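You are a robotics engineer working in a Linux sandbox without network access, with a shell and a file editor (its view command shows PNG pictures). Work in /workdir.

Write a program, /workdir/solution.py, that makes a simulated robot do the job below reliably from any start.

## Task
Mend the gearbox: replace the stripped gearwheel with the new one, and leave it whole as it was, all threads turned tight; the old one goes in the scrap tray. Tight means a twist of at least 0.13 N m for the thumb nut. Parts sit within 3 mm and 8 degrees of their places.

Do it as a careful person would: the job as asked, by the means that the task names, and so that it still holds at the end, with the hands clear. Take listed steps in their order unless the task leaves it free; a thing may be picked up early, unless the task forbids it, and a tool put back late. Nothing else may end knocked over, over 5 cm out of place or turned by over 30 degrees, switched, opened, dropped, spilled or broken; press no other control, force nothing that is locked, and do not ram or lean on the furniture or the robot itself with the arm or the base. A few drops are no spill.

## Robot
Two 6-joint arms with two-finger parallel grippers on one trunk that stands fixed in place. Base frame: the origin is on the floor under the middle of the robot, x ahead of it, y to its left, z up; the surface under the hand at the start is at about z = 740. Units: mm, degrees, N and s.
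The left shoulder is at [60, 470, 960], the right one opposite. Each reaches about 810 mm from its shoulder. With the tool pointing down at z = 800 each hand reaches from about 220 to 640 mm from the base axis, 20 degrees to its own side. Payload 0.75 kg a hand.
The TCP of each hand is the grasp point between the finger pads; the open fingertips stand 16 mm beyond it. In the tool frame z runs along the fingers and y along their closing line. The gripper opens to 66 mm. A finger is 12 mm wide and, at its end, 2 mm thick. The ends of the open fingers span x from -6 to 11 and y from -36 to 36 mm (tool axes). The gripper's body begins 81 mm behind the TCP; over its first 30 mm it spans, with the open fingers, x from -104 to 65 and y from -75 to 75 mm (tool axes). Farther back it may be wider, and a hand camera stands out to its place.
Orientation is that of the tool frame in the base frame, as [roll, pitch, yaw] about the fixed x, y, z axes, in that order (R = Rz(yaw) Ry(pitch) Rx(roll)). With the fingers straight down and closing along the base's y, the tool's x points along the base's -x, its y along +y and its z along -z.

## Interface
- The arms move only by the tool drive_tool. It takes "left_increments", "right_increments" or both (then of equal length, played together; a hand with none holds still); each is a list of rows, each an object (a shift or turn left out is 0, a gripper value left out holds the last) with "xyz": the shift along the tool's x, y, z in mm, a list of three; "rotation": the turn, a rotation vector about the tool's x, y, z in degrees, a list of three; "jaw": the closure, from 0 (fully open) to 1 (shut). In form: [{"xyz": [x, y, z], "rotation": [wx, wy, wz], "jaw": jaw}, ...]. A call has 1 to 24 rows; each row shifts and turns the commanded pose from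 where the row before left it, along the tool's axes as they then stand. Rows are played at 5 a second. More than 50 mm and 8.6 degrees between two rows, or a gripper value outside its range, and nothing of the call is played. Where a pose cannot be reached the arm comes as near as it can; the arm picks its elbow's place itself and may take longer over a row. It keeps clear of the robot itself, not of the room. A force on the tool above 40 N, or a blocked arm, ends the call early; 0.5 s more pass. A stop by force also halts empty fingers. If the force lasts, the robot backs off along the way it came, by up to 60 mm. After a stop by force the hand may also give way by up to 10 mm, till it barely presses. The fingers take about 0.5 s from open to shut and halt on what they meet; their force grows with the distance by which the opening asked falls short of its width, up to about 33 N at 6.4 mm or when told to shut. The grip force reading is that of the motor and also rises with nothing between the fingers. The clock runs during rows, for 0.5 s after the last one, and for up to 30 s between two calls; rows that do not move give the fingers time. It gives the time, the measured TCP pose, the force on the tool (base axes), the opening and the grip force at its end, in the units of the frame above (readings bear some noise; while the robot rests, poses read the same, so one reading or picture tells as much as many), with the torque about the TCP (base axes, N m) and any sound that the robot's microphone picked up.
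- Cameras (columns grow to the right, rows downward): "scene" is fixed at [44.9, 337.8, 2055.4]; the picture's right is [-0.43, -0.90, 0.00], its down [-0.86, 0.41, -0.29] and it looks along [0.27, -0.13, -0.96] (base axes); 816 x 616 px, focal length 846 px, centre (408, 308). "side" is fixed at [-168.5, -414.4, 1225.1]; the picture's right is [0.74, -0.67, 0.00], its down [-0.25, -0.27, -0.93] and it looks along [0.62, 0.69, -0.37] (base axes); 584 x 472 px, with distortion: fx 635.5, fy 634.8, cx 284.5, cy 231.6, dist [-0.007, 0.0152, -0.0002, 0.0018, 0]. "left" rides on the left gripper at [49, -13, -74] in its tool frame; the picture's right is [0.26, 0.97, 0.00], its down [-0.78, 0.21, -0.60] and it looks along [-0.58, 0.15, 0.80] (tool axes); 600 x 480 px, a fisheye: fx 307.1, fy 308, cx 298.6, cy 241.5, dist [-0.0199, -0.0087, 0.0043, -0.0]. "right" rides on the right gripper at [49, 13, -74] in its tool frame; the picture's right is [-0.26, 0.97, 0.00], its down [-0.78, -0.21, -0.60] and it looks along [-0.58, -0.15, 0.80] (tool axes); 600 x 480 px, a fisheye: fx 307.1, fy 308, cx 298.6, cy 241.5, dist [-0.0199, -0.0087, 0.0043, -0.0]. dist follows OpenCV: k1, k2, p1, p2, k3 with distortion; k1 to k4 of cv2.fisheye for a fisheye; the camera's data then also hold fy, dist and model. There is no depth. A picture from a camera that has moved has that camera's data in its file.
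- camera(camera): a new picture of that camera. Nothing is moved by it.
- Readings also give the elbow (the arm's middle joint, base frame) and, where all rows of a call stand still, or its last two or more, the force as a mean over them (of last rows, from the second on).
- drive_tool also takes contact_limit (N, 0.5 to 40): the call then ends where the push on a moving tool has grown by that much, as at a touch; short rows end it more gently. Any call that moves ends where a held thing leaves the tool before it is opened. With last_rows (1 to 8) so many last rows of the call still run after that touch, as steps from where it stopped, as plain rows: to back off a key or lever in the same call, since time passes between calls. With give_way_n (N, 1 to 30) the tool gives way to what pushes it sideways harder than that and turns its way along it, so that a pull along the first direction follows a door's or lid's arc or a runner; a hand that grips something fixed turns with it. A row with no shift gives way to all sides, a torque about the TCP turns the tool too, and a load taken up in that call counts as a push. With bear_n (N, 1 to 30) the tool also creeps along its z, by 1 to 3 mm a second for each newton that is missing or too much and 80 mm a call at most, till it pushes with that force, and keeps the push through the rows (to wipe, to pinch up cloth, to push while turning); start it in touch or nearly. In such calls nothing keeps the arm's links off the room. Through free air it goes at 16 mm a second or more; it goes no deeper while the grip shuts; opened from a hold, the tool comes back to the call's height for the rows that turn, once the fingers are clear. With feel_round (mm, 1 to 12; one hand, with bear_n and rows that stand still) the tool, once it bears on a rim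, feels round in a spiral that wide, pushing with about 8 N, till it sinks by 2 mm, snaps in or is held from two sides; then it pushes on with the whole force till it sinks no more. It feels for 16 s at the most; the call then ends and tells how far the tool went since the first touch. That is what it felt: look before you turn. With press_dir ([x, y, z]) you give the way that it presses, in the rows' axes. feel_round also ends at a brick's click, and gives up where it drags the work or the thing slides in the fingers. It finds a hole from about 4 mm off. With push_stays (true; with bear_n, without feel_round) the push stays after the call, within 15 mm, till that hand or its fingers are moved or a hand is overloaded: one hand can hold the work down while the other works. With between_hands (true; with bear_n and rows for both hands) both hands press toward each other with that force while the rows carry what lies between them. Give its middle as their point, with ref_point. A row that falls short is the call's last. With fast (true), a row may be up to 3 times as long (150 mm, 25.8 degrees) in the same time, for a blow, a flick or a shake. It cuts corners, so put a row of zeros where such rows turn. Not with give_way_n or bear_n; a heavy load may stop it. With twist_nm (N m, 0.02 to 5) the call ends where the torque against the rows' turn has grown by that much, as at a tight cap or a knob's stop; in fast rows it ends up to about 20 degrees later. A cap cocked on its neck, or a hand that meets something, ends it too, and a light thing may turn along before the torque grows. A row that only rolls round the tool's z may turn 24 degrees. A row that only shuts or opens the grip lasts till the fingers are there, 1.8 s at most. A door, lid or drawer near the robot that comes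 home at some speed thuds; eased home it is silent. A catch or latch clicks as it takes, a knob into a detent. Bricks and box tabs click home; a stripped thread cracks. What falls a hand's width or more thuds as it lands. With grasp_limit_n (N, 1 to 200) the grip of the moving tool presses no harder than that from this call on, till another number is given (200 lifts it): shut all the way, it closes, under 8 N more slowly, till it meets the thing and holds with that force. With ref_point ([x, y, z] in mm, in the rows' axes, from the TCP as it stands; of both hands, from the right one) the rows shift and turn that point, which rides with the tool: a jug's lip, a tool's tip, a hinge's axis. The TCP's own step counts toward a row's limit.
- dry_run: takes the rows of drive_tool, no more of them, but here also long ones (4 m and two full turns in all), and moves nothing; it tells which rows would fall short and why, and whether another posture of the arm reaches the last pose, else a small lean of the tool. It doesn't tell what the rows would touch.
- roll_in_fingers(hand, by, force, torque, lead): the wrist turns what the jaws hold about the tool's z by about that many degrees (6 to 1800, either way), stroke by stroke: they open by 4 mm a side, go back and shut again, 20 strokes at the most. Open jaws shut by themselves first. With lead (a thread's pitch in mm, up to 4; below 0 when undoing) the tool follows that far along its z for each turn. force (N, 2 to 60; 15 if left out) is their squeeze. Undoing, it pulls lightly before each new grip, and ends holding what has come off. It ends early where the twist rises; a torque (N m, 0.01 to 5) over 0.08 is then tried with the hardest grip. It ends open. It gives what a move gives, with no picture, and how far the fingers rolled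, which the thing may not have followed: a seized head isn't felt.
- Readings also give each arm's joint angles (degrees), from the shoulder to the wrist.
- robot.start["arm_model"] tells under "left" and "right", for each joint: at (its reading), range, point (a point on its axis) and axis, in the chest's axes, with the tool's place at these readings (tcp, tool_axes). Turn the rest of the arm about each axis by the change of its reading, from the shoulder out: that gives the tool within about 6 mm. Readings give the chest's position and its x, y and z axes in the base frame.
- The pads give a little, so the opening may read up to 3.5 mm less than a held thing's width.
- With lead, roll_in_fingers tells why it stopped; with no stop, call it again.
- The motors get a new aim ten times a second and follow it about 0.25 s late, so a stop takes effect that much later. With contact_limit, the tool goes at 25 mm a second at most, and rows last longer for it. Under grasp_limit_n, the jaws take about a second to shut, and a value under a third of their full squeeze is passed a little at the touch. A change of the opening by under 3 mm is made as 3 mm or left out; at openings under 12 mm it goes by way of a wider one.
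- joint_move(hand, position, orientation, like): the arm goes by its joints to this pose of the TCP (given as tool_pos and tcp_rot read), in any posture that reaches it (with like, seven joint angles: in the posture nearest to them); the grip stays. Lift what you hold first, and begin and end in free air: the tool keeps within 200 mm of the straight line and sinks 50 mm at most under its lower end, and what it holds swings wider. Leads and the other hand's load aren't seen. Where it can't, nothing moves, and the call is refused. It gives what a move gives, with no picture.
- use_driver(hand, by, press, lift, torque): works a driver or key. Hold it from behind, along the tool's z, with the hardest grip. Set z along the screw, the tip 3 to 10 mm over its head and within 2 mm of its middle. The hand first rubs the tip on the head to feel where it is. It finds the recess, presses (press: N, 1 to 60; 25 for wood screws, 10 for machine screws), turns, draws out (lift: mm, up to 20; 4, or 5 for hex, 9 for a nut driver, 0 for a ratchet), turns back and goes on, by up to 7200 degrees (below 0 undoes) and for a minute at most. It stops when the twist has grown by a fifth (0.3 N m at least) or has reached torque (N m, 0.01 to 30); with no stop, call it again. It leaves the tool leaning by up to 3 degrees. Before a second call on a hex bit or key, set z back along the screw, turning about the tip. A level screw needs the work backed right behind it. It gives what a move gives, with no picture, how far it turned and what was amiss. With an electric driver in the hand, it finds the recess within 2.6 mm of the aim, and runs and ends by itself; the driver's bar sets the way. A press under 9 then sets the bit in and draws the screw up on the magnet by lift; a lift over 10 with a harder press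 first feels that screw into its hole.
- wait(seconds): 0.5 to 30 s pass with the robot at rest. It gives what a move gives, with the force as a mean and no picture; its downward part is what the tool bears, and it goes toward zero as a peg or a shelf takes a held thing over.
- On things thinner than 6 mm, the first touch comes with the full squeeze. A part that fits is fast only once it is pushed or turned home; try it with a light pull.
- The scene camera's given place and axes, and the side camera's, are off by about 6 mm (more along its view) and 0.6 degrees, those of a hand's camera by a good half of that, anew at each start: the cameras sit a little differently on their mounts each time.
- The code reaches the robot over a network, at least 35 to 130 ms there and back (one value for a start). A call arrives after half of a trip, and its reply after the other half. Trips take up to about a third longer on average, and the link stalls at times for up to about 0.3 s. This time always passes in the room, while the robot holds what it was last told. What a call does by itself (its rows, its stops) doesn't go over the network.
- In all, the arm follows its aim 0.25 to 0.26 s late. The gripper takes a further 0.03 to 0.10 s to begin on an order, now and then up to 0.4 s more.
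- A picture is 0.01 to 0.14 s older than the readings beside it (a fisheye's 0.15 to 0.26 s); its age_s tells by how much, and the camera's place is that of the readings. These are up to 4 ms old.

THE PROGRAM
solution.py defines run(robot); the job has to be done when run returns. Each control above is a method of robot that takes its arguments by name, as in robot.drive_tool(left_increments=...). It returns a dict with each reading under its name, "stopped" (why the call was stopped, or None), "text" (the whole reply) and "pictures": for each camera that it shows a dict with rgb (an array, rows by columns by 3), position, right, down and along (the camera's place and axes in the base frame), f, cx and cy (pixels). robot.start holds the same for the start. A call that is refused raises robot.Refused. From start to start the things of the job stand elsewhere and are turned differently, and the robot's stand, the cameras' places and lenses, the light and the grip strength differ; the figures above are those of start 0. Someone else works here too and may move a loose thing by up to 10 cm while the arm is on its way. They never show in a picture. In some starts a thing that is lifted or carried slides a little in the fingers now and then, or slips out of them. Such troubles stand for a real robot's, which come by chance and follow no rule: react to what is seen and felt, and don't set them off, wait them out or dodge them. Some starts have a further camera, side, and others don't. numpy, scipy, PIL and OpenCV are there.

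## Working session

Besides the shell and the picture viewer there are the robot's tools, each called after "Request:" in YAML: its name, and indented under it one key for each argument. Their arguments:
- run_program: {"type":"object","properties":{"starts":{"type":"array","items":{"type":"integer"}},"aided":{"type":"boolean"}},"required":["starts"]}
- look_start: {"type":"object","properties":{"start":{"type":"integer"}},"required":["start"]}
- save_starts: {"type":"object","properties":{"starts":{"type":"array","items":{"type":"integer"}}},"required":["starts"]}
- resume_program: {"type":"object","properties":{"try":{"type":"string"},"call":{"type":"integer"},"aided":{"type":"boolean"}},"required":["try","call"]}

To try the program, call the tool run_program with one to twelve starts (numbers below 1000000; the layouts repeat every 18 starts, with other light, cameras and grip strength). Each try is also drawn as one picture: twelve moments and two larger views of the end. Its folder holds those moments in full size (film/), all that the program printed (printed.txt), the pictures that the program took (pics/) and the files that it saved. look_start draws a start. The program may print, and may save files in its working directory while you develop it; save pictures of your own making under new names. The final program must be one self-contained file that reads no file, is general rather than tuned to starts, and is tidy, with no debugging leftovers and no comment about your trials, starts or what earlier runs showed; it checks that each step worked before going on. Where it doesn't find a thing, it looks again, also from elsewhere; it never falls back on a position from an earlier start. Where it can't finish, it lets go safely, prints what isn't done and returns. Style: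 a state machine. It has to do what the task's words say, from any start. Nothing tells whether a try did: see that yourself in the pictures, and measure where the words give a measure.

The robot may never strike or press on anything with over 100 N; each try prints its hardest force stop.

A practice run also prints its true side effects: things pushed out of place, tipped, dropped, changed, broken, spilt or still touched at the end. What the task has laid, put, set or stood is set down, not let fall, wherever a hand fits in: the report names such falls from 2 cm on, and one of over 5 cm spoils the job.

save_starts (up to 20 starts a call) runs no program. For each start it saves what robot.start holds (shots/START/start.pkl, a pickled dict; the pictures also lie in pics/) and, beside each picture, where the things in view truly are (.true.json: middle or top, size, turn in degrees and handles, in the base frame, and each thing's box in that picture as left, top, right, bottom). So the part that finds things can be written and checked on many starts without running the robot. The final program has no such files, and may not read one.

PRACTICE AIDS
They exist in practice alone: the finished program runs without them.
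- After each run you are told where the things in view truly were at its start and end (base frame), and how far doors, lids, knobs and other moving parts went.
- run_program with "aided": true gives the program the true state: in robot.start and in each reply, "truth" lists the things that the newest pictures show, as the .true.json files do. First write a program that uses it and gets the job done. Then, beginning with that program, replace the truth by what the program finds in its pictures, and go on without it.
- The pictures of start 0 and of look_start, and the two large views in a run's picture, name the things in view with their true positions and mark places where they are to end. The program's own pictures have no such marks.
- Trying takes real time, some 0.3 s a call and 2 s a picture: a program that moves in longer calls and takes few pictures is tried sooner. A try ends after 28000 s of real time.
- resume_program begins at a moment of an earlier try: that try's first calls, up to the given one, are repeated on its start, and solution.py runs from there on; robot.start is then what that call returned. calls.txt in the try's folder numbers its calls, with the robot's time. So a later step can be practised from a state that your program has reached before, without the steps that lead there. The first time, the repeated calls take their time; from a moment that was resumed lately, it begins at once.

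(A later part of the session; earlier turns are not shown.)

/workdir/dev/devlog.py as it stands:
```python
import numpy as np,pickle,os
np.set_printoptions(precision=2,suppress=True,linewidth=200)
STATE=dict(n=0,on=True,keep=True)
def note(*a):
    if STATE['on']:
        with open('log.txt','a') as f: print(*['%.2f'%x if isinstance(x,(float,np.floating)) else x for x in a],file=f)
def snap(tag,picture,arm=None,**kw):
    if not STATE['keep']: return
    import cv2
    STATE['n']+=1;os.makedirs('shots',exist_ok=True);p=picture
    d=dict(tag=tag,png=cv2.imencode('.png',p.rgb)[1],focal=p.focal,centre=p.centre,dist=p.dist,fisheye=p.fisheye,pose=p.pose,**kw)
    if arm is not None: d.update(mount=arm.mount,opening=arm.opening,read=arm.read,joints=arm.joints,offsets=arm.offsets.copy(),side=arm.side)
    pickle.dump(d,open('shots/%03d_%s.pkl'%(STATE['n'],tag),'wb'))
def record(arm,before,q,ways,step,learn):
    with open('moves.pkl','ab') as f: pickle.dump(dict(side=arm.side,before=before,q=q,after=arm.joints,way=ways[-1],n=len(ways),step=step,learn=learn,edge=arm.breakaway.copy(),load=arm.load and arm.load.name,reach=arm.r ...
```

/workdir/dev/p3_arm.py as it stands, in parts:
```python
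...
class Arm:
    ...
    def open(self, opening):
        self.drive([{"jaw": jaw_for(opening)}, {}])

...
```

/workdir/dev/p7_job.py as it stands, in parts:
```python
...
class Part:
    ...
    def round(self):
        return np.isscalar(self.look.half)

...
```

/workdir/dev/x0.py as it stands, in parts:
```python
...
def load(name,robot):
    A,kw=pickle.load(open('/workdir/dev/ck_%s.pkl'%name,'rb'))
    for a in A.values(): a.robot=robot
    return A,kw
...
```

Request:
run_program:
  starts: [0,6,10]
  aided: true

```text
start 0: the program ran to its end; ended at 517 s after 290 calls; force stops 0; side effects: gb bridge is still touched; picture: runs/022_start0/film.png
truly, at the start (base frame, mm): gearbox bed middle [357.0, 122.0, 799.0], turned -65.0 degrees; idler gear middle [350.0, 137.0, 809.0], turned -65.0 degrees; gearwheel middle [414.0, 327.0, 757.0], turned 135.0 degrees; bearing bar middle [357.0, 122.0, 831.0], turned -65.0 degrees; thumb nut middle [330.0, 178.0, 843.0], turned -65.0 degrees; thumb nut middle [383.0, 66.0, 843.0], turned -65.0 degrees; stripped gearwheel middle [364.0, 106.0, 817.0], turned -65.0 degrees; scrap top [445.0, -42.0, 753.0], turned 149.0 degrees; scrap tray middle [445.0, -42.0, 760.0], turned 149.0 degrees; gearbox work board middle [388.0, 107.0, 744.0], turned -81.0 degrees; blue club t-shirt middle [514.0, -415.0, 775.0], its own corners (two of the hem, then the upper outer ends) [[539.0, -474.0, 741.0], [491.0, -424.0, 741.0], [525.0, -309.0, 741.0], [553.0, -390.0, 741.0]], the middle of its top edge [536.0, -399.0, 817.0], 17% lying open
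truly, at the end (base frame, mm): gearbox bed middle [354.0, 121.0, 799.0], turned -67.0 degrees; idler gear middle [347.0, 136.0, 809.0], turned -68.0 degrees; gearwheel middle [360.0, 105.0, 817.0], turned 167.0 degrees; bearing bar middle [352.0, 121.0, 844.0], turned -69.0 degrees; thumb nut middle [465.0, 403.0, 747.0], turned -122.0 degrees; thumb nut middle [539.0, 406.0, 747.0], turned -114.0 degrees; stripped gearwheel middle [435.0, -28.0, 761.0], turned -71.0 degrees; scrap top [444.0, -42.0, 753.0], turned 149.0 degrees; gearbox work board middle [388.0, 107.0, 744.0], turned -81.0 degrees; scrap tray middle [444.0, -42.0, 760.0], turned 149.0 degrees; blue club t-shirt middle [514.0, -415.0, 775.0], its own corners (two of the hem, then the upper outer ends) [[539.0, -474.0, 741.0], [491.0, -424.0, 741.0], [525.0, -309.0, 741.0], [553.0, -390.0, 741.0]], the middle of its top edge [536.0, -399.0, 817.0], 17% lying open; gearbox leaflet middle [704.0, 207.0, 873.0], turned -97.0 degrees
While fitting the bearing bar: the bearing bar sticks above its seat.
EXIT dev stop

start 6: the program ran to its end; ended at 406 s after 211 calls; force stops 0; side effects: none; picture: runs/022_start6/film.png
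truly, at the start (base frame, mm): gearbox bed middle [466.0, 35.0, 799.0], turned -96.0 degrees; idler gear middle [467.0, 52.0, 809.0], turned -96.0 degrees; gearwheel middle [356.0, 112.0, 757.0], turned -20.0 degrees; bearing bar middle [466.0, 35.0, 831.0], turned -96.0 degrees; thumb nut middle [472.0, 97.0, 843.0], turned -96.0 degrees; thumb nut middle [459.0, -26.0, 843.0], turned -96.0 degrees; stripped gearwheel middle [464.0, 18.0, 817.0], turned -96.0 degrees; scrap top [442.0, -119.0, 753.0], turned -114.0 degrees; scrap tray middle [442.0, -119.0, 760.0], turned -114.0 degrees; gearbox work board middle [426.0, 32.0, 744.0], turned -98.0 degrees
truly, at the end (base frame, mm): gearbox bed middle [405.0, 79.0, 799.0], turned -131.0 degrees; idler gear middle [416.0, 92.0, 809.0], turned -131.0 degrees; gearwheel middle [501.0, 424.0, 748.0], turned 40.0 degrees; bearing bar middle [381.0, 385.0, 745.0], turned -15.0 degrees; thumb nut middle [454.0, 477.0, 747.0], turned -130.0 degrees; thumb nut middle [375.0, 500.0, 747.0], turned -86.0 degrees; stripped gearwheel middle [394.0, 66.0, 817.0], turned -131.0 degrees; scrap top [442.0, -118.0, 753.0], turned -114.0 degrees; blue club t-shirt middle [564.0, -465.0, 775.0], its own corners (two of the hem, then the upper outer ends) [[588.0, -525.0, 741.0], [541.0, -474.0, 741.0], [575.0, -359.0, 741.0], [603.0, -440.0, 741.0]], the middle of its top edge [586.0, -449.0, 817.0], 17% lying open; gearbox work board middle [426.0, 33.0, 744.0], turned -98.0 degrees; tape measure middle [750.0, 554.0, 773.0], turned -115.0 degrees
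!! 210 stopped in row 6 (left hand): the held thing left the tool; the commanded pose is now the measured one []
While taking the bearing bar off: the left arm was stopped: stopped in row 6 (left hand): the held thing left the tool; the commanded pose is now the measured one.
EXIT dev stop

start 10: the program ran to its end; ended at 438 s after 231 calls; force stops 0; side effects: gb gear is still touched; picture: runs/022_start10/film.png
truly, at the start (base frame, mm): gearbox bed middle [412.0, 80.0, 799.0], turned -68.0 degrees; idler gear middle [406.0, 96.0, 809.0], turned -68.0 degrees; gearwheel middle [543.0, 60.0, 757.0], turned -173.0 degrees; bearing bar middle [412.0, 80.0, 831.0], turned -68.0 degrees; thumb nut middle [389.0, 138.0, 843.0], turned -68.0 degrees; thumb nut middle [435.0, 23.0, 843.0], turned -68.0 degrees; stripped gearwheel middle [419.0, 65.0, 817.0], turned -68.0 degrees; scrap top [448.0, -94.0, 753.0], turned 33.0 degrees; scrap tray middle [448.0, -94.0, 760.0], turned 33.0 degrees; gearbox work board middle [431.0, 47.0, 744.0], turned -95.0 degrees; blue club t-shirt middle [514.0, -415.0, 775.0], its own corners (two of the hem, then the upper outer ends) [[538.0, -475.0, 741.0], [491.0, -424.0, 741.0], [525.0, -309.0, 741.0], [553.0, -390.0, 741.0]], the middle of its top edge [536.0, -399.0, 817.0], 17% lying open; gearbox leaflet middle [765.0, 44.0, 873.0], turned -86.0 degrees
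truly, at the end (base frame, mm): gearbox bed middle [370.0, 92.0, 799.0], turned -92.0 degrees; idler gear middle [370.0, 109.0, 809.0], turned -92.0 degrees; gearwheel middle [389.0, 67.0, 885.0], turned 177.0 degrees; bearing bar middle [372.0, 402.0, 745.0], turned -15.0 degrees; thumb nut middle [457.0, 474.0, 747.0], turned -61.0 degrees; thumb nut middle [533.0, 468.0, 747.0], turned 18.0 degrees; stripped gearwheel middle [448.0, -109.0, 761.0], turned -110.0 degrees; scrap top [450.0, -98.0, 753.0], turned 34.0 degrees; gearbox work board middle [431.0, 47.0, 744.0], turned -95.0 degrees; scrap tray middle [450.0, -98.0, 760.0], turned 34.0 degrees; blue club t-shirt middle [514.0, -415.0, 775.0], its own corners (two of the hem, then the upper outer ends) [[538.0, -475.0, 741.0], [491.0, -424.0, 741.0], [525.0, -309.0, 741.0], [553.0, -390.0, 741.0]], the middle of its top edge [536.0, -399.0, 817.0], 17% lying open; gearbox leaflet middle [765.0, 44.0, 873.0], turned -86.0 degrees
While fitting the new gearwheel: the gearbox is not where it was.
EXIT dev stop
```

```bash
cd /workdir/runs; sed -n '/== SCRAP/,$p' 022_start0/log.txt; echo ------; tail -8 022_start6/log.txt; echo -----; sed -n '/== SCRAP/,$p' 022_start10/log.txt
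```

```text
== SCRAP_GEAR call 156 clock 312.20
   find box 0.77
      fix [-0.12  0.35 -0.25] box [ 2.3   2.08 -0.08] tool [  1.37  -1.68 189.35]
   grasp cost 0.00
   score 0.79
      fix [-0.09 -0.15  0.14] box [-1.23 -1.21 -0.04] tool [ 17.53   1.71 130.38]
   score 0.77
      fix [-0.22 -0.06  0.1 ] box [-0.99 -0.65  0.11] tool [16.64  0.45 93.46]
   grasp stripped gearwheel -50.66 0 [-0.02  0.85 -0.64  0.13  0.02 -0.96]
   held 0.68 chg [-0.22 -0.29  0.03  1.63  0.27  0.  ] at [ 0.17 -0.46 16.58] 48.80
   survey (50, 50) [(0.76, array([435.95, -34.94]))]
   held 0.68 chg [-0.1   0.13  0.09 -0.17 -0.02 -0.  ] at [ 0.06 -0.33 16.68] 48.80
   set down stripped gearwheel -53.34 12 [-1.93  0.22 -2.12  0.73  0.33 -2.23]
== FIT_GEAR call 179 clock 349.00
   spot new gearwheel 0.78 [-4.14 -3.7   1.57  0.01  0.39  0.  ]
   grasp cost 1.80
   closer 0.85 [ 0.16 -0.45 -1.55  0.22  0.11  0.  ]
   closer 0.83 [-0.01 -0.18 -0.01  0.55 -0.06 -0.  ]
   grasp new gearwheel -81.83 0 [ 3.79 -1.21  1.61 -0.33  0.29 -1.42]
   held 0.77 chg [-0.45  4.06  0.37 -0.3   0.07  0.01] at [ 2.66  0.04 19.47] 48.80
   score 0.85
      fix [-0.03  0.06 -0.07] box [1.23 1.05 0.06] tool [ 19.26  -2.08 150.7 ]
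   held 0.72 chg [-0.28 -0.2   0.27  0.78 -0.37 -0.01] at [ 2.38 -0.16 19.73] 48.80
   score 0.83
      fix [ 0.04 -0.04  0.04] box [-0.8  -1.11 -0.12] tool [ 13.17   1.21 105.64]
   held 0.75 chg [-0.09  0.05  0.01 -0.21 -0.37  0.  ] at [ 2.29 -0.11 19.74] 48.80
   held 0.74 chg [-0.01 -0.    0.    0.02 -0.15 -0.  ] at [ 2.29 -0.11 19.75] 48.80
PROBE 0 True [1.14 0.46 3.92] [-0.34 -0.36 -4.51]
   held 0.62 chg [ 0.07  0.05  0.14  0.3  -0.26 -0.  ] at [ 2.36 -0.06 19.88] 48.80
   seated [-0.4  -0.46  0.05]
   score 0.79
      fix [ 0.4  -0.   -0.14] box [ 0.41  0.54 -0.01] tool [ 18.61  -0.48 118.81]
   height new gearwheel 0.36 0.60
== FIT_BAR call 212 clock 399.30
   spot bearing bar 0.84 [ -0.31   2.39   0.02   0.94  -0.2  179.6 ]
   grasp cost 0.91
   closer 0.88 [ 0.31 -1.63 -0.13 -0.08  0.21 -0.28]
   closer 0.83 [ 0.12 -0.03 -0.47  0.37 -0.33 -0.09]
   grasp bearing bar 356.23 0 [ 4.43  1.95  0.46  0.1  -0.46 -0.98]
   held 0.81 chg [-0.27  2.04 -0.17  1.37  0.13  0.02] at [ 5.91 -0.19 17.41] 21.20
   score 0.80
      fix [ 0.9  -0.46  0.09] box [-0.62 -1.76  0.11] tool [  5.97  21.94 149.29]
   held 0.83 chg [ 0.04  0.03  0.06 -0.42  0.01  0.07] at [ 5.94 -0.16 17.46] 21.20
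   score 0.82
      fix [-1.66  0.08  0.24] box [-0.46 -1.63  0.04] tool [ -0.05  22.11 118.07]
   held 0.83 chg [-0.05  0.03  0.12  0.03 -0.03  0.05] at [ 5.89 -0.12 17.58] 21.20
   held 0.81 chg [ 0.02  0.11  0.07 -0.51  0.66  0.43] at [ 5.91 -0.01 17.65] 21.00
PROBE 0 False [ 1.22 -0.74  1.8 ] [-0.22 -1.62 -0.85]
   score 0.81
      fix [ 1.48 -0.02 -0.21] box [-0.09  1.68 -0.02] tool [  6.25  24.24 123.72]
   held 0.84 chg [ 0.12 -0.03 -0.2  -0.27  0.1   0.01] at [ 6.03 -0.04 17.46] 21.00
   held 0.80 chg [-0.12  0.04  0.14  0.14  0.24  0.17] at [ 5.91  0.   17.6 ] 21.00
PROBE 1 False [-0.73  0.91  3.13] [-0.97  0.4   0.91]
   score 0.81
      fix [-0.02  0.01 -0.04] box [ 0.08 -0.4  -0.02] tool [  5.96  24.18 122.05]
   held 0.85 chg [ 0.13  0.04 -0.14 -0.41 -0.11  0.08] at [ 6.04  0.04 17.45] 21.00
   held 0.79 chg [-0.28  0.    0.14  0.19 -2.11  0.09] at [ 5.76  0.04 17.6 ] 21.00
PROBE 2 False [ 0.5  -1.1   2.42] [-0.11 -2.35 -1.8 ]
   score 0.80
      fix [ 0.94 -0.28  0.01] box [-0.79 -0.49 -0.05] tool [  6.99  23.76 122.55]
   held 0.83 chg [-0.02 -0.03 -0.05  0.24 -0.23  0.03] at [ 5.74  0.01 17.54] 21.00
   held 0.81 chg [-0.54  0.05  0.16 -0.41 -4.77 -0.1 ] at [ 5.21  0.06 17.71] 21.00
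PROBE 3 False [ 1.6  -0.61  1.9 ] [ 1.33 -0.8  -3.43]
   held 0.49 chg [ 0.39  0.12  0.29  1.11 -5.24 -0.28] at [ 5.59  0.18 17.99] 21.00
   seated [ 0.92 -0.62 13.65]
------
   score 0.83
      fix [ 0.08 -0.12  0.28] box [-2.04 -1.37 -0.14] tool [ -1.17  -0.62 143.91]
   score 0.81
      fix [-0.23  0.08 -0.14] box [ 0.73  0.63 -0.08] tool [  2.07  -0.42 106.56]
   grasp bearing bar -132.31 0 [ 0.31 -0.99  2.06 -0.3  -0.43 -1.93]
   held 0.84 chg [-0.24  0.42 -0.15  0.27  0.27  0.44] at [ 1.29 -0.02 18.7 ] 21.30
parking bearing bar [372. 380. 740.] 31.71
  !! 210 405.40 stopped in row 6 (left hand): the held thing left the tool; the commanded pose is now the measured one []
-----
== SCRAP_GEAR call 186 clock 362.70
   find box 0.73
      fix [-0.81 -1.16 -5.15] box [22.77 -8.81 -6.54] tool [ 26.56 -19.92 186.99]
   grasp cost 10.88
   score 0.72
      fix [ 1.24  0.21 -0.4 ] box [0.3  2.14 0.3 ] tool [ 21.35   1.63 133.72]
   score 0.68
      fix [0.38 0.15 0.09] box [-1.2  -0.1   0.23] tool [19.27 -0.38 97.15]
   grasp stripped gearwheel 58.17 18 [-0.   -0.26 -0.79  0.26  0.11  0.28]
   held 0.65 chg [-1.26 -0.15 -0.33 -0.23  1.09  0.07] at [ 0.45 -0.01 18.74] 48.30
   survey (50, 50) [(0.69, array([ 464.21, -113.79]))]
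   held 0.63 chg [-0.54  0.08  0.78 -0.46 -0.58  0.16] at [-0.08  0.06 19.52] 48.30
   set down stripped gearwheel 41.38 0 [-1.26 -2.74 -0.24 -0.7   0.67  0.06]
== FIT_GEAR call 209 clock 402.30
   spot new gearwheel 0.81 [ -1.68  -2.69   3.27   0.01   0.13 -62.69]
   grasp cost 0.00
   closer 0.83 [ 0.55  0.74 -0.99 -0.16 -0.04 -0.  ]
   closer 0.73 [-0.05  0.36  0.19 -0.16  0.25 -0.  ]
   grasp new gearwheel -8.42 0 [ 5.21 -0.86  3.08  0.09  0.56 -1.16]
   held 0.61 chg [ 0.25 -0.4  -0.18  0.08  1.38  0.01] at [ 6.62 -0.05 19.87] 48.90
   score 0.32
```

```bash
cd /workdir/dev; cat > t17.py <<'E'
import pickle,sys,numpy as np
np.set_printoptions(precision=2,suppress=True,linewidth=220)
def moves(run):
    out=[]
    with open('/workdir/runs/%s/moves.pkl'%run,'rb') as f:
        while True:
            try: out.append(pickle.load(f))
            except EOFError: return out
if __name__=='__main__':
    M=moves(sys.argv[1]);print(len(M))
    for i,m in list(enumerate(M))[int(sys.argv[2]):int(sys.argv[3])]:
        print(i,m['n'],'r%d'%m['reach'],'dq',m['q']-m['before'],'e',m['after']-m['q'],'xyz',m['err'].round(1),m['edge'][:,1],m['edge'][:,2])
E
python t17.py 022_start0 -72 -28
```

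```text
152
80 1 r389 dq [ 0.22 -2.81  1.01 -0.07  2.21  1.64] e [-0.21  0.32 -0.43  0.17  0.19 -1.56] xyz [ 1.8  0.4 -0.6] [-2.18 -0.36] [-0.94  0.79]
81 4 r394 dq [  0.   -12.18  -5.72  -0.19  17.9    0.3 ] e [ 0.03  0.6  -0.99 -0.27 -0.17 -0.82] xyz [ 5.6 -1.6  0.6] [-2.29 -0.36] [-0.94  0.94]
82 8 r477 dq [ 29.32  13.83 -21.46  -0.09   6.73  63.94] e [ 0.17 -0.3   0.45 -0.   -0.42 -1.24] xyz [-1.5 -0.4  0.3] [-2.29 -0.36] [-0.94  0.94]
83 2 r473 dq [-0.02  3.81  2.44 -0.77 -5.62  1.75] e [-0.15 -0.42  1.3   0.04 -0.52 -1.42] xyz [-2.3  4.6 -2.7] [-2.29 -0.36] [-0.94  0.94]
84 1 r479 dq [ 0.22  0.98 -2.06  0.14  1.1   1.38] e [ 0.1  -0.34  0.46  0.19 -0.64 -1.32] xyz [-1.  -1.   0.7] [-2.29 -0.36] [-0.94  0.94]
85 1 r479 dq [ 0.    0.    0.   -0.46  0.    1.1 ] e [-0.07 -0.03  0.21  0.15 -0.27 -1.41] xyz [-0.1  0.2 -0.7] [-2.29 -0.24] [-1.09  0.94]
86 4 r478 dq [0.   1.07 0.   0.   0.   0.  ] e [ 0.07 -0.13  0.17 -0.05 -0.4  -1.01] xyz [ 0.  -0.7  0.3] [-2.29 -0.24] [-1.09  0.94]
87 8 r478 dq [-0.1   2.11  0.84  0.12 -2.9   2.7 ] e [ 0.04 -0.65  0.7   0.04 -0.62 -1.11] xyz [-0.7  0.3  2.3] [-2.29 -0.24] [-1.09  0.94]
88 3 r477 dq [-0.01 -3.22 -1.94  0.03  5.15 -0.15] e [-0.04 -0.72  0.52  0.17 -0.36 -1.4 ] xyz [-0.5  0.3  3.6] [-2.29 -0.24] [-1.09  0.94]
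89 2 r476 dq [-0.   -2.41 -2.47  0.01  4.87 -0.02] e [-0.01 -0.69  0.52  0.1  -0.39 -1.42] xyz [-0.6  0.4  3.2] [-2.29 -0.24] [-1.09  0.94]
90 12 r305 dq [-49.4  -28.64  39.68   0.15  -8.83   3.71] e [ 0.01  0.84 -0.74 -0.33  0.12 -0.93] xyz [ 3.4  0.8 -1.1] [-2.29 -0.24] [-1.09  0.94]
91 4 r306 dq [ -0.47  12.48   7.07   0.32 -19.78  -1.6 ] e [-0.16  0.29 -0.79 -0.07  0.46 -0.88] xyz [3.7 0.9 1.1] [-2.29 -0.24] [-1.09  0.94]
92 2 r308 dq [ 0.48  6.5   1.62  0.07 -8.08  0.91] e [ 0.15  0.42 -0.99  0.13  0.64 -1.37] xyz [ 4.3 -1.2  0.5] [-2.29 -0.24] [-1.09  0.94]
93 3 r306 dq [-0.14  3.17  1.04 -0.13 -4.28  1.3 ] e [-0.26  0.33 -0.56 -0.27  0.17 -1.09] xyz [ 2.8  1.7 -0.3] [-2.29 -0.24] [-1.09  0.94]
94 1 r309 dq [0.   0.   0.   1.06 0.77 0.11] e [-0.07  0.05 -0.82  0.02  0.45 -1.34] xyz [5.  0.2 1.8] [-2.29 -0.24] [-1.09  0.94]
95 1 r307 dq [ 0.33 -0.39  1.39 -0.8  -1.38  2.33] e [-0.23  0.28 -0.7   0.01  0.38 -1.82] xyz [3.4 1.1 0.3] [-2.29 -0.24] [-1.09  0.94]
96 1 r309 dq [0.   0.   0.   0.68 0.93 0.67] e [ 0.02 -0.01 -0.9  -0.61  0.48 -0.6 ] xyz [5.6 0.6 2.3] [-2.39 -0.24] [-1.09  1.09]
97 1 r308 dq [ 0.21 -0.27  1.6  -0.08 -1.79  1.75] e [ 0.06  0.3  -0.73 -0.23  0.17 -1.32] xyz [ 4.2 -0.1  0.3] [-2.39 -0.24] [-1.09  1.09]
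98 1 r309 dq [0.   0.   0.   0.   1.17 1.11] e [-0.01 -0.   -0.76 -0.61  0.18 -0.46] xyz [5.6 0.8 2. ] [-2.5  -0.24] [-1.09  1.24]
99 1 r308 dq [-0.05 -0.3   1.49  0.83 -1.53  0.67] e [-0.33  0.19 -0.6  -0.23 -0.05 -1.11] xyz [4.4 2.  0.6] [-2.5  -0.24] [-1.09  1.24]
100 4 r316 dq [-0.   -2.31 -0.02  0.02  2.34 -0.02] e [ 0.05  0.44 -1.22 -0.37  0.17 -0.68] xyz [7.6 0.1 1.1] [-2.57 -0.24] [-1.09  1.39]
101 1 r312 dq [-0.05 -3.26  1.04  0.39  2.82  0.66] e [ 0.04  0.27 -0.54 -0.1  -0.12 -0.9 ] xyz [ 3.8 -0.1  0.2] [-2.57 -0.24] [-1.09  1.39]
102 4 r319 dq [ -0.   -17.2   -6.58   0.11  23.77  -0.15] e [ 0.12  0.66 -1.02  0.15 -0.37 -0.99] xyz [ 7.  -1.2  1.2] [-2.66 -0.24] [-1.09  1.54]
103 12 r471 dq [ 46.52  26.11 -36.92  -0.68  10.99 -14.09] e [ 0.26 -0.25  0.45  0.02 -0.55 -1.  ] xyz [-1.8 -1.3 -0.1] [-2.66 -0.24] [-1.09  1.54]
104 1 r467 dq [-0.24  2.51  1.18 -0.01 -2.91  1.06] e [ 0.11 -0.14  1.04 -0.02 -0.42 -0.87] xyz [-3.5  2.7 -3.9] [-2.66 -0.24] [-1.09  1.54]
105 3 r463 dq [ 2.97 -0.86  0.47 -0.25 -0.28  4.1 ] e [ 0.35 -0.72  1.18 -0.07 -0.59 -0.92] xyz [-4.4  1.3  0.2] [-2.66 -0.19] [-1.09  1.39]
106 1 r466 dq [-0.33  0.    0.    0.   -1.03  0.98] e [-0.1  -0.04  0.35  0.36 -0.23 -1.18] xyz [-0.9  0.7 -1.3] [-2.51 -0.19] [-1.09  1.24]
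107 1 r466 dq [ 0.    0.    0.   -0.1  -0.24  0.97] e [ 0.02  0.    0.45  0.01 -0.55 -1.1 ] xyz [-0.6  0.5 -2.1] [-2.51 -0.19] [-1.09  1.24]
108 1 r467 dq [ 0.    0.67 -1.71  0.    2.3   1.11] e [ 0.07  0.07  0.21  0.23 -0.53 -1.26] xyz [-0.6 -1.2 -1.4] [-2.51 -0.19] [-1.09  1.24]
109 1 r466 dq [ 0.   -0.17  0.   -0.46  0.23  1.44] e [ 0.04 -0.44  0.45  0.13 -0.47 -1.32] xyz [-0.7 -0.2  1.5] [-2.51 -0.21] [-1.17  1.24]
110 1 r464 dq [ 0.    0.2   0.   -0.23 -0.14  1.4 ] e [-0.06  0.01  0.36  0.11  0.17 -1.12] xyz [-1.5  2.2 -1.9] [-2.36 -0.21] [-1.17  1.24]
111 1 r467 dq [ 0.    0.   -0.49  0.    0.    1.01] e [-0.01 -0.07  0.13  0.34 -0.11 -1.38] xyz [-0.9 -0.4 -0. ] [-2.36 -0.22] [-1.17  1.24]
112 1 r465 dq [ 0.    0.    0.   -0.27  0.    1.34] e [ 0.06  0.01  0.41 -0.15 -0.33 -0.97] xyz [-0.8  1.  -2.1] [-2.36 -0.22] [-1.21  1.24]
113 1 r467 dq [ 0.    0.   -0.25  0.    0.    1.1 ] e [ 0.05  0.    0.18  0.24 -0.29 -1.07] xyz [-0.9 -0.7 -0.9] [-2.36 -0.22] [-1.21  1.24]
114 3 r465 dq [0.   0.83 0.   0.   0.   0.  ] e [ 0.01 -0.6   0.16  0.16  0.06 -0.78] xyz [-0.6 -0.2  4.1] [-2.36 -0.22] [-1.28  1.24]
115 2 r465 dq [-0.41 -0.33 -0.7   0.48  1.11  1.51] e [ 0.03 -0.16  0.43  0.06 -0.4  -0.96] xyz [-0.9  0.4 -0.7] [-2.36 -0.22] [-1.28  1.24]
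116 1 r472 dq [-2.92  1.42 -2.54  0.04  1.27 -1.97] e [-0.16  0.13  0.11  0.23  0.01 -1.12] xyz [-0.1  1.  -1.6] [-2.36 -0.22] [-1.28  1.24]
117 3 r462 dq [ 2.78 -1.21  2.26  0.16 -1.18  3.61] e [ 0.17 -0.65  0.9   0.09 -0.17 -1.03] xyz [-3.6  1.8  0.9] [-2.36 -0.26] [-1.31  1.24]
118 1 r464 dq [ 0.    0.23  0.   -0.5  -1.06  1.37] e [ 0.19 -0.04  0.15  0.08 -0.12 -1.07] xyz [-1.6 -0.8 -0.3] [-2.21 -0.26] [-1.31  1.09]
119 1 r464 dq [-0.23  0.    0.    0.    0.    1.  ] e [ 0.   -0.01  0.11 -0.08  0.09 -0.89] xyz [-0.4  0.8 -0.5] [-2.21 -0.25] [-1.31  1.09]
120 1 r465 dq [ 0.    0.    0.    0.   -0.32  0.93] e [-0.02 -0.02  0.14 -0.02 -0.22 -1.44] xyz [ 0.2  0.1 -0.4] [-2.21 -0.25] [-1.31  1.09]
121 1 r464 dq [0.   0.   0.   0.16 0.   1.35] e [ 0.09 -0.05  0.08 -0.01  0.01 -0.74] xyz [-0.8 -0.1 -0. ] [-2.21 -0.25] [-1.31  1.09]
122 1 r463 dq [ 0.    0.    0.   -0.22  0.    0.94] e [ 0.14  0.02  0.33  0.02 -0.3  -1.3 ] xyz [-1.5 -0.  -1.7] [-2.21 -0.25] [-1.31  1.09]
123 1 r465 dq [ 0.    0.46 -1.48 -0.38  1.8   1.61] e [-0.01  0.04  0.04  0.1  -0.2  -1.36] xyz [ 0.1 -0.4 -0.5] [-2.21 -0.25] [-1.31  1.09]
```

```bash
cd /workdir; ls; ls dev runs; wc -l dev/p*.py
```

```text
dev
pics
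runs
shots
solution.py
start0
dev:
P.pkl
__pycache__
cal.py
cal2.py
ck_bar.pkl
ck_gear.pkl
ck_gearon.pkl
ck_n0.pkl
ck_n1.pkl
ck_new.pkl
ck_nuton.pkl
ck_pin.pkl
ck_u6.pkl
ck_u9.pkl
dev.py
devlog.py
ed.py
fing.pkl
k0.py
old
p1_geom.py
p2_vision.py
p3_arm.py
p4_parts.py
p5_find.py
p6_hand.py
p7_job.py
p8_states.py
t1.py
t10.py
t11.py
t12.py
t13.py
t14.py
t15.py
t16.py
t17.py
t2.py
t3.py
t4.py
t5.py
t6.py
t7.py
t8.py
t9.py
v0.py
v1.py
view.py
x0.py

runs:
002_start0
003_start13
003_start2
003_start6
003_start8
004_start3
005_start0
006_start0
007_start16
008_start0
009_start0
010_start3
011_start0
011_start2
011_start3
012_start0
012_start3
013_start0
014_start0
015_start0
016_start0
017_start0
018_start0
019_start0
020_start0
021_start0
021_start10
021_start17
021_start6
022_start0
022_start10
022_start6
   89 dev/p1_geom.py
  315 dev/p2_vision.py
  247 dev/p3_arm.py
   50 dev/p4_parts.py
   84 dev/p5_find.py
   49 dev/p6_hand.py
  421 dev/p7_job.py
  297 dev/p8_states.py
 1552 total
```

```bash
cd /workdir/dev; cat p1_geom.py p3_arm.py
```

```text
import cv2
import numpy as np
from scipy.spatial.transform import Rotation

from devlog import note, snap, record
# ------------------------------------------------------------------ geometry


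def frame(R=None, p=(0, 0, 0)):
    M = np.eye(4)
    if R is not None:
        M[:3, :3] = R
    M[:3, 3] = p
    return M


def turn(v):
    """Rotation matrix of a rotation vector in degrees."""
    return cv2.Rodrigues(np.radians(np.asarray(v, float)))[0]


def turn_of(R):
    return Rotation.from_matrix(R).as_rotvec(degrees=True)


def rot_z(angle):
    return turn((0, 0, angle))


def shift(x=0.0, y=0.0, z=0.0):
    return frame(p=(x, y, z))


def twist(x):
    return frame(turn(x[3:]), x[:3])


def inv(M):
    return frame(M[:3, :3].T, -M[:3, :3].T @ M[:3, 3])


def apply(M, P):
    return np.asarray(P, float) @ M[:3, :3].T + M[:3, 3]


def gap(A, B):
    """Shift and turn, in base axes, that lead from pose A to pose B."""
    return np.r_[B[:3, 3] - A[:3, 3], turn_of(B[:3, :3] @ A[:3, :3].T)]


def moved(M, d):
    return frame(turn(d[3:]) @ M[:3, :3], M[:3, 3] + d[:3])


def raised(M, height):
    return shift(z=height) @ M


def norm(v):
    return float(np.linalg.norm(v))


def unit(v):
    return np.asarray(v, float) / max(norm(v), 1e-9)


def wrap(angle, period=360.0):
    return (angle + period / 2) % period - period / 2


def heading(v):
    return float(np.degrees(np.arctan2(v[1], v[0])))


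def tilt_of(M):
    return float(np.degrees(np.arccos(min(1.0, abs(M[2, 2])))))


def pointing_down(yaw):
    """Fingers straight down; at yaw 0 they close along y and the camera is on the robot's side."""
    return rot_z(yaw) @ np.diag([-1.0, 1.0, -1.0])


def yaw_of(tool):
    return heading(tool[:3, 1]) - 90


def levelled(M, height=None):
    return frame(rot_z(heading(M[:3, 0])), (M[0, 3], M[1, 3], M[2, 3] if height is None else height))
from p2_vision import *
import itertools
# ------------------------------------------------------------------ arms

JOINTS = [0, 1, 3, 4, 5, 6]
ROLL_RANGE = 174.0
ROLL_RUN_UP = 1.5  # the roll sticks too hard for smaller steps, so it backs off first
FULL_OPENING = 66.0
EASY_SPAN = 575.0  # from shoulder to wrist; an arm that is stretched farther steers badly
# Degrees by which a joint's command must lead it before it moves down (first row) or up (second row).
BREAKAWAY = np.array([[-0.11, -1.85, -0.8, -0.17, -0.17, -0.15],
                      [0.11, -0.35, -0.25, 0.17, 0.17, 0.15]])
LANDING_SCATTER = np.array([0.07, 0.17, 0.17, 0.1, 0.14, 0.1])
OFFSET_SPREAD = np.array([0.3, 0.5, 0.5, 2.0, 2.0, 0.1])
TOLERANCE = np.array([0.6, 0.6, 1.4, 0.8, 0.8])


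class Trouble(Exception):
    """A step has not worked."""


def rows_between(A, B):
    """The fewest rows of drive_tool that lead from pose A to pose B."""
    d = gap(A, B)
    count = int(max(norm(d[:3]) / 48, norm(d[3:]) / 8.4)) + 1
    steps = [inv(moved(A, d * k / count)) @ moved(A, d * (k + 1) / count) for k in range(count)]
    return [{"xyz": step[:3, 3].tolist(), "rotation": turn_of(step[:3, :3]).tolist()} for step in steps]


def jaw_for(opening):
    return float(np.clip(1 - opening / FULL_OPENING, 0, 1))


def designed_mount(side):
    """The hand camera in its tool's frame."""
    mirror = 1 if side == "left" else -1
    along, right = unit((-0.5765, 0.153 * mirror, 0.8025)), np.array((0.2565 * mirror, 0.9665, 0))
    right = unit(right - along * (right @ along))
    return frame(np.stack([right, np.cross(along, right), along], 1), (48.3, -12.85 * mirror, -74.05))


class Arm:
    """One arm. Its joints are soft and stick, so it is steered joint by joint around their friction."""

    def __init__(self, robot, side):
        self.robot, self.side = robot, side
        model = robot.start["arm_model"][side]
        chest = np.array(robot.start["chest position"], float)
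        self.zero = np.array(model["at"], float)[JOINTS]
        self.points = np.array(model["point"], float)[JOINTS] + chest
        self.axes = np.array([unit(a) for a in np.array(model["axis"], float)[JOINTS]])
        self.tool = frame(Rotation.from_matrix(np.array(model["tool_axes"]).T).as_matrix(), chest + model["tcp"])
        self.shoulder = self.points[1]
        self.hand_length = (self.tool[:3, 3] - self.points[4]) @ self.tool[:3, 2]
        self.mount = designed_mount(side)
        self.breakaway = BREAKAWAY.copy()
        self.offsets = np.zeros(6)
        self.load = None
        self.take(robot.start)
        self.aim = self.read

    def take(self, reply):
        key = self.side + "_"
        self.reply = reply
        self.read = frame(Rotation.from_euler("xyz", reply[key + "tcp_rot"], degrees=True).as_matrix(),
                          reply[key + "tool_pos"])
        self.joints = self.solve(self.read, np.array(reply[key + "joint angles"], float)[JOINTS])
        self.opening = float(reply[key + "gripper_width"])
        self.torque = float(np.array(reply[key + "moment"]) @ -self.read[:3, 2])

    def forward(self, q):
        """The tool's pose at these joint angles, and its Jacobian."""
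        M, axes, points = np.eye(4), [], []
        for axis, point, angle in zip(self.axes, self.points, q - self.zero):
            axes.append(M[:3, :3] @ axis)
            points.append(apply(M, point))
            R = turn(axis * angle)
            M = M @ frame(R, point - R @ point)
        M = M @ self.tool
        axes = np.array(axes)
        return M, np.vstack([np.radians(np.cross(axes, M[:3, 3] - np.array(points))).T, axes.T])

    def solve(self, goal, q):
        q = np.array(q, float)
        for _ in range(40):
            M, J = self.forward(q)
            d = gap(M, goal)
            if np.abs(d).max() < 0.01:
                break
            step = np.linalg.solve(J.T @ J + 0.003 * np.eye(6), J.T @ d)
            q += step * min(1.0, 15 / np.abs(step).max())
            q[2] = max(q[2], 6.0)
        return q

    def posture(self, goal):
        """Joint readings for a true pose of the tool."""
        q = self.solve(goal, self.joints + self.offsets) - self.offsets
        q[5] = np.clip(wrap(q[5]), -ROLL_RANGE, ROLL_RANGE)
        return q

    @property
    def pose(self):
        """Where the tool truly is, as far as the pictures have told."""
        return self.forward(self.joints + self.offsets)[0]

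    def correct(self, seen):
        """Sets the joints' offsets so that the tool has the height and the lean at which it was seen."""
        for _ in range(3):
            M, J = self.forward(self.joints + self.offsets)
            K = J[2:5] * OFFSET_SPREAD
            self.offsets += OFFSET_SPREAD * (K.T @ np.linalg.solve(K @ K.T, gap(M, seen)[2:5]))

    def reach(self, point):
        return norm((np.asarray(point) - self.shoulder)[:2])

    def bearing(self, point):
        return heading(np.asarray(point) - self.shoulder)

    def span(self, pose):
        return norm(apply(pose, (0, 0, -self.hand_length)) - self.shoulder)

    def sync(self):
        """Gives the arm a fresh command where it stands, so that its aim is known."""
        self.aim = self.command(self.joints, 0)
        angles = Rotation.from_matrix(self.aim[:3, :3]).as_euler("xyz", degrees=True)
        self.take(self.robot.joint_move(hand=self.side, position=self.aim[:3, 3].tolist(), orientation=angles.tolist(),
                                        like=np.insert(self.joints, 2, 0.0).tolist()))

    def drive(self, rows, **options):
        for first in range(0, len(rows), 24):
            part = rows[first:first + 24]
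            self.take(self.robot.drive_tool(**{self.side + "_increments": part}, **options))
            for row in part:
                self.aim = self.aim @ frame(turn(row.get("rotation", (0, 0, 0))), row.get("xyz", (0, 0, 0)))
            stopped = self.reply["stopped"]
            if stopped:
                self.sync()
                raise Trouble(f"the {self.side} arm was stopped: {stopped}")

    def command(self, q, way):
        """The aim that holds the joints at q, each about to move down (way -1), up (1) or neither (0)."""
        lead = self.breakaway.mean(0) + way * np.diff(self.breakaway, axis=0)[0] / 2
        lead[1] *= max(0.5, self.reach(self.forward(q)[0][:3, 3]) / 500)
        return self.forward(q + lead)[0]

    def path(self, q, step):
        """Joint angles along the straight way to posture q."""
        A, B = self.read, self.forward(q)[0]
        change = q - self.joints
        roll = (change[5] - change[0]) * self.axes[0, 2]
        swing = turn_of(B[:3, :3] @ (A[:3, :3] @ rot_z(roll)).T)
        way = B[:3, 3] - A[:3, 3]
        count = int(max(1, np.ceil(norm(way) / step), np.ceil((abs(roll) + norm(swing)) / 7)))
        postures = [self.joints]
        for t in np.arange(1, count) / count:
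            postures.append(self.solve(frame(turn(swing * t) @ A[:3, :3] @ rot_z(roll * t), A[:3, 3] + way * t),
                                       postures[-1]))
        return postures + [q]

    def go(self, q, step=30.0, opening=None, learn=True, run_up=False):
        """Leads each joint past its friction to q, then eases the command so that nothing creeps."""
        before = self.joints
        postures = self.path(q, step)
        ways = np.clip(np.diff(postures, axis=0) / 0.02, -1, 1)
        aims = [self.command(p, way) for p, way in zip(postures[1:], ways)]
        if len(ways) > 1:
            aims.insert(0, self.command(before, ways[0]))
        if run_up and 0.02 < abs(q[5] - before[5]) < ROLL_RUN_UP:
            aims.insert(0, self.command(before - ROLL_RUN_UP * np.sign(q - before) * (0, 0, 0, 0, 0, 1), 0))
        aims += [aims[-1], aims[-1], self.command(q, 0)]
        rows = [row for A, B in zip([self.aim] + aims, aims) for row in rows_between(A, B)]
        if opening is not None:
            rows[0]["jaw"] = jaw_for(opening)
        self.drive(rows)
        record(self, before, q, ways, step, learn)  # dev
        if learn and np.abs(q - before)[:5].max() < 4:
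            for j in np.flatnonzero(np.abs(ways[-1][:5]) == 1):
                self.breakaway[int(ways[-1][j] > 0), j] += np.clip(0.35 * (q - self.joints)[j], -0.15, 0.15)

    def move(self, goal, **options):
        self.go(self.posture(goal), **options)

    def settle(self, goal, loose=1.0, tries=6, drift=(0, 0, 0), yaw=3.0):
        """Trims the pose with as few joints as will do, since every joint that moves lands a little off.

        Before a dip, `drift` is the dip's sideways shift for each mm of height: an error along it does no harm.
        """
        weigh = np.eye(6)
        weigh[:2, 2] = -np.asarray(drift)[:2]
        weigh /= np.append(TOLERANCE, yaw)[:, None]
        for attempt in range(tries + 1):
            d = weigh @ gap(self.pose, goal)
            if max(norm(d[:2]) / loose, abs(d[2]) / max(loose, 1), norm(d[3:5]) / 1.5, abs(d[5])) < 1.2:
                return True
            if attempt == tries:
                return False
            if np.abs(d).max() > 8:
                self.move(goal, step=10)
                continue
            J = weigh @ self.forward(self.joints + self.offsets)[1]
            choices = []
            for used in itertools.product((0, 1), repeat=6):
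                K = J * used
                change = np.linalg.solve(K.T @ K + 0.05 * np.eye(6), K.T @ d)
                choices.append((norm(d - K @ change) ** 2 + norm(K * LANDING_SCATTER) ** 2, used, change))
            self.go(self.joints + min(choices[1:])[2], run_up=True)

    def drift(self, point):
        """How a point that rides with the tool moves for each mm that the shoulder alone raises it."""
        axis = rot_z(self.axes[0, 2] * (self.joints - self.zero)[0]) @ self.axes[1]
        way = np.cross(axis, point - self.shoulder)
        return way / way[2]

    def dip(self, depth):
        """Lowers the tool with the shoulder alone, so that no other joint adds its scatter."""
        q = self.joints.copy()
        q[1] -= depth / self.forward(q)[1][2, 1]
        self.go(q, step=3.0, learn=False)

    def spin(self, angle, rise=0.0):
        """Rolls the tool about its own axis, clockwise as seen from the wrist."""
        count = int(np.ceil(abs(angle) / 21))
        rows = [{"rotation": [0, 0, angle / count]} for _ in range(count)]
        self.drive(([{"xyz": [0, 0, -rise]}] if rise else []) + rows + [{}])

    def open(self, opening):
        self.drive([{"jaw": jaw_for(opening)}, {}])

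    def shut(self, force):
        self.drive([{"jaw": 1.0}, {}], grasp_limit_n=force)

    def picture(self):
        picture = Picture(self.robot.camera(camera=self.side)["pictures"][self.side])
        picture.pose = self.pose @ self.mount
        mask_fingers(picture, self.mount, self.opening)
        return picture

    def calibrate(self):
        """Measures how the camera sits on its mount, by the fingers at two openings."""
        views = []
        for opening in (30, FULL_OPENING):
            self.open(opening)
            self.drive([{}, {}])
            views.append((Picture(self.robot.camera(camera=self.side)["pictures"][self.side]), self.opening))
        self.mount, score = fit_mount(views, designed_mount(self.side))
        note("mount", self.side, score, gap(designed_mount(self.side), self.mount))
        return score
```

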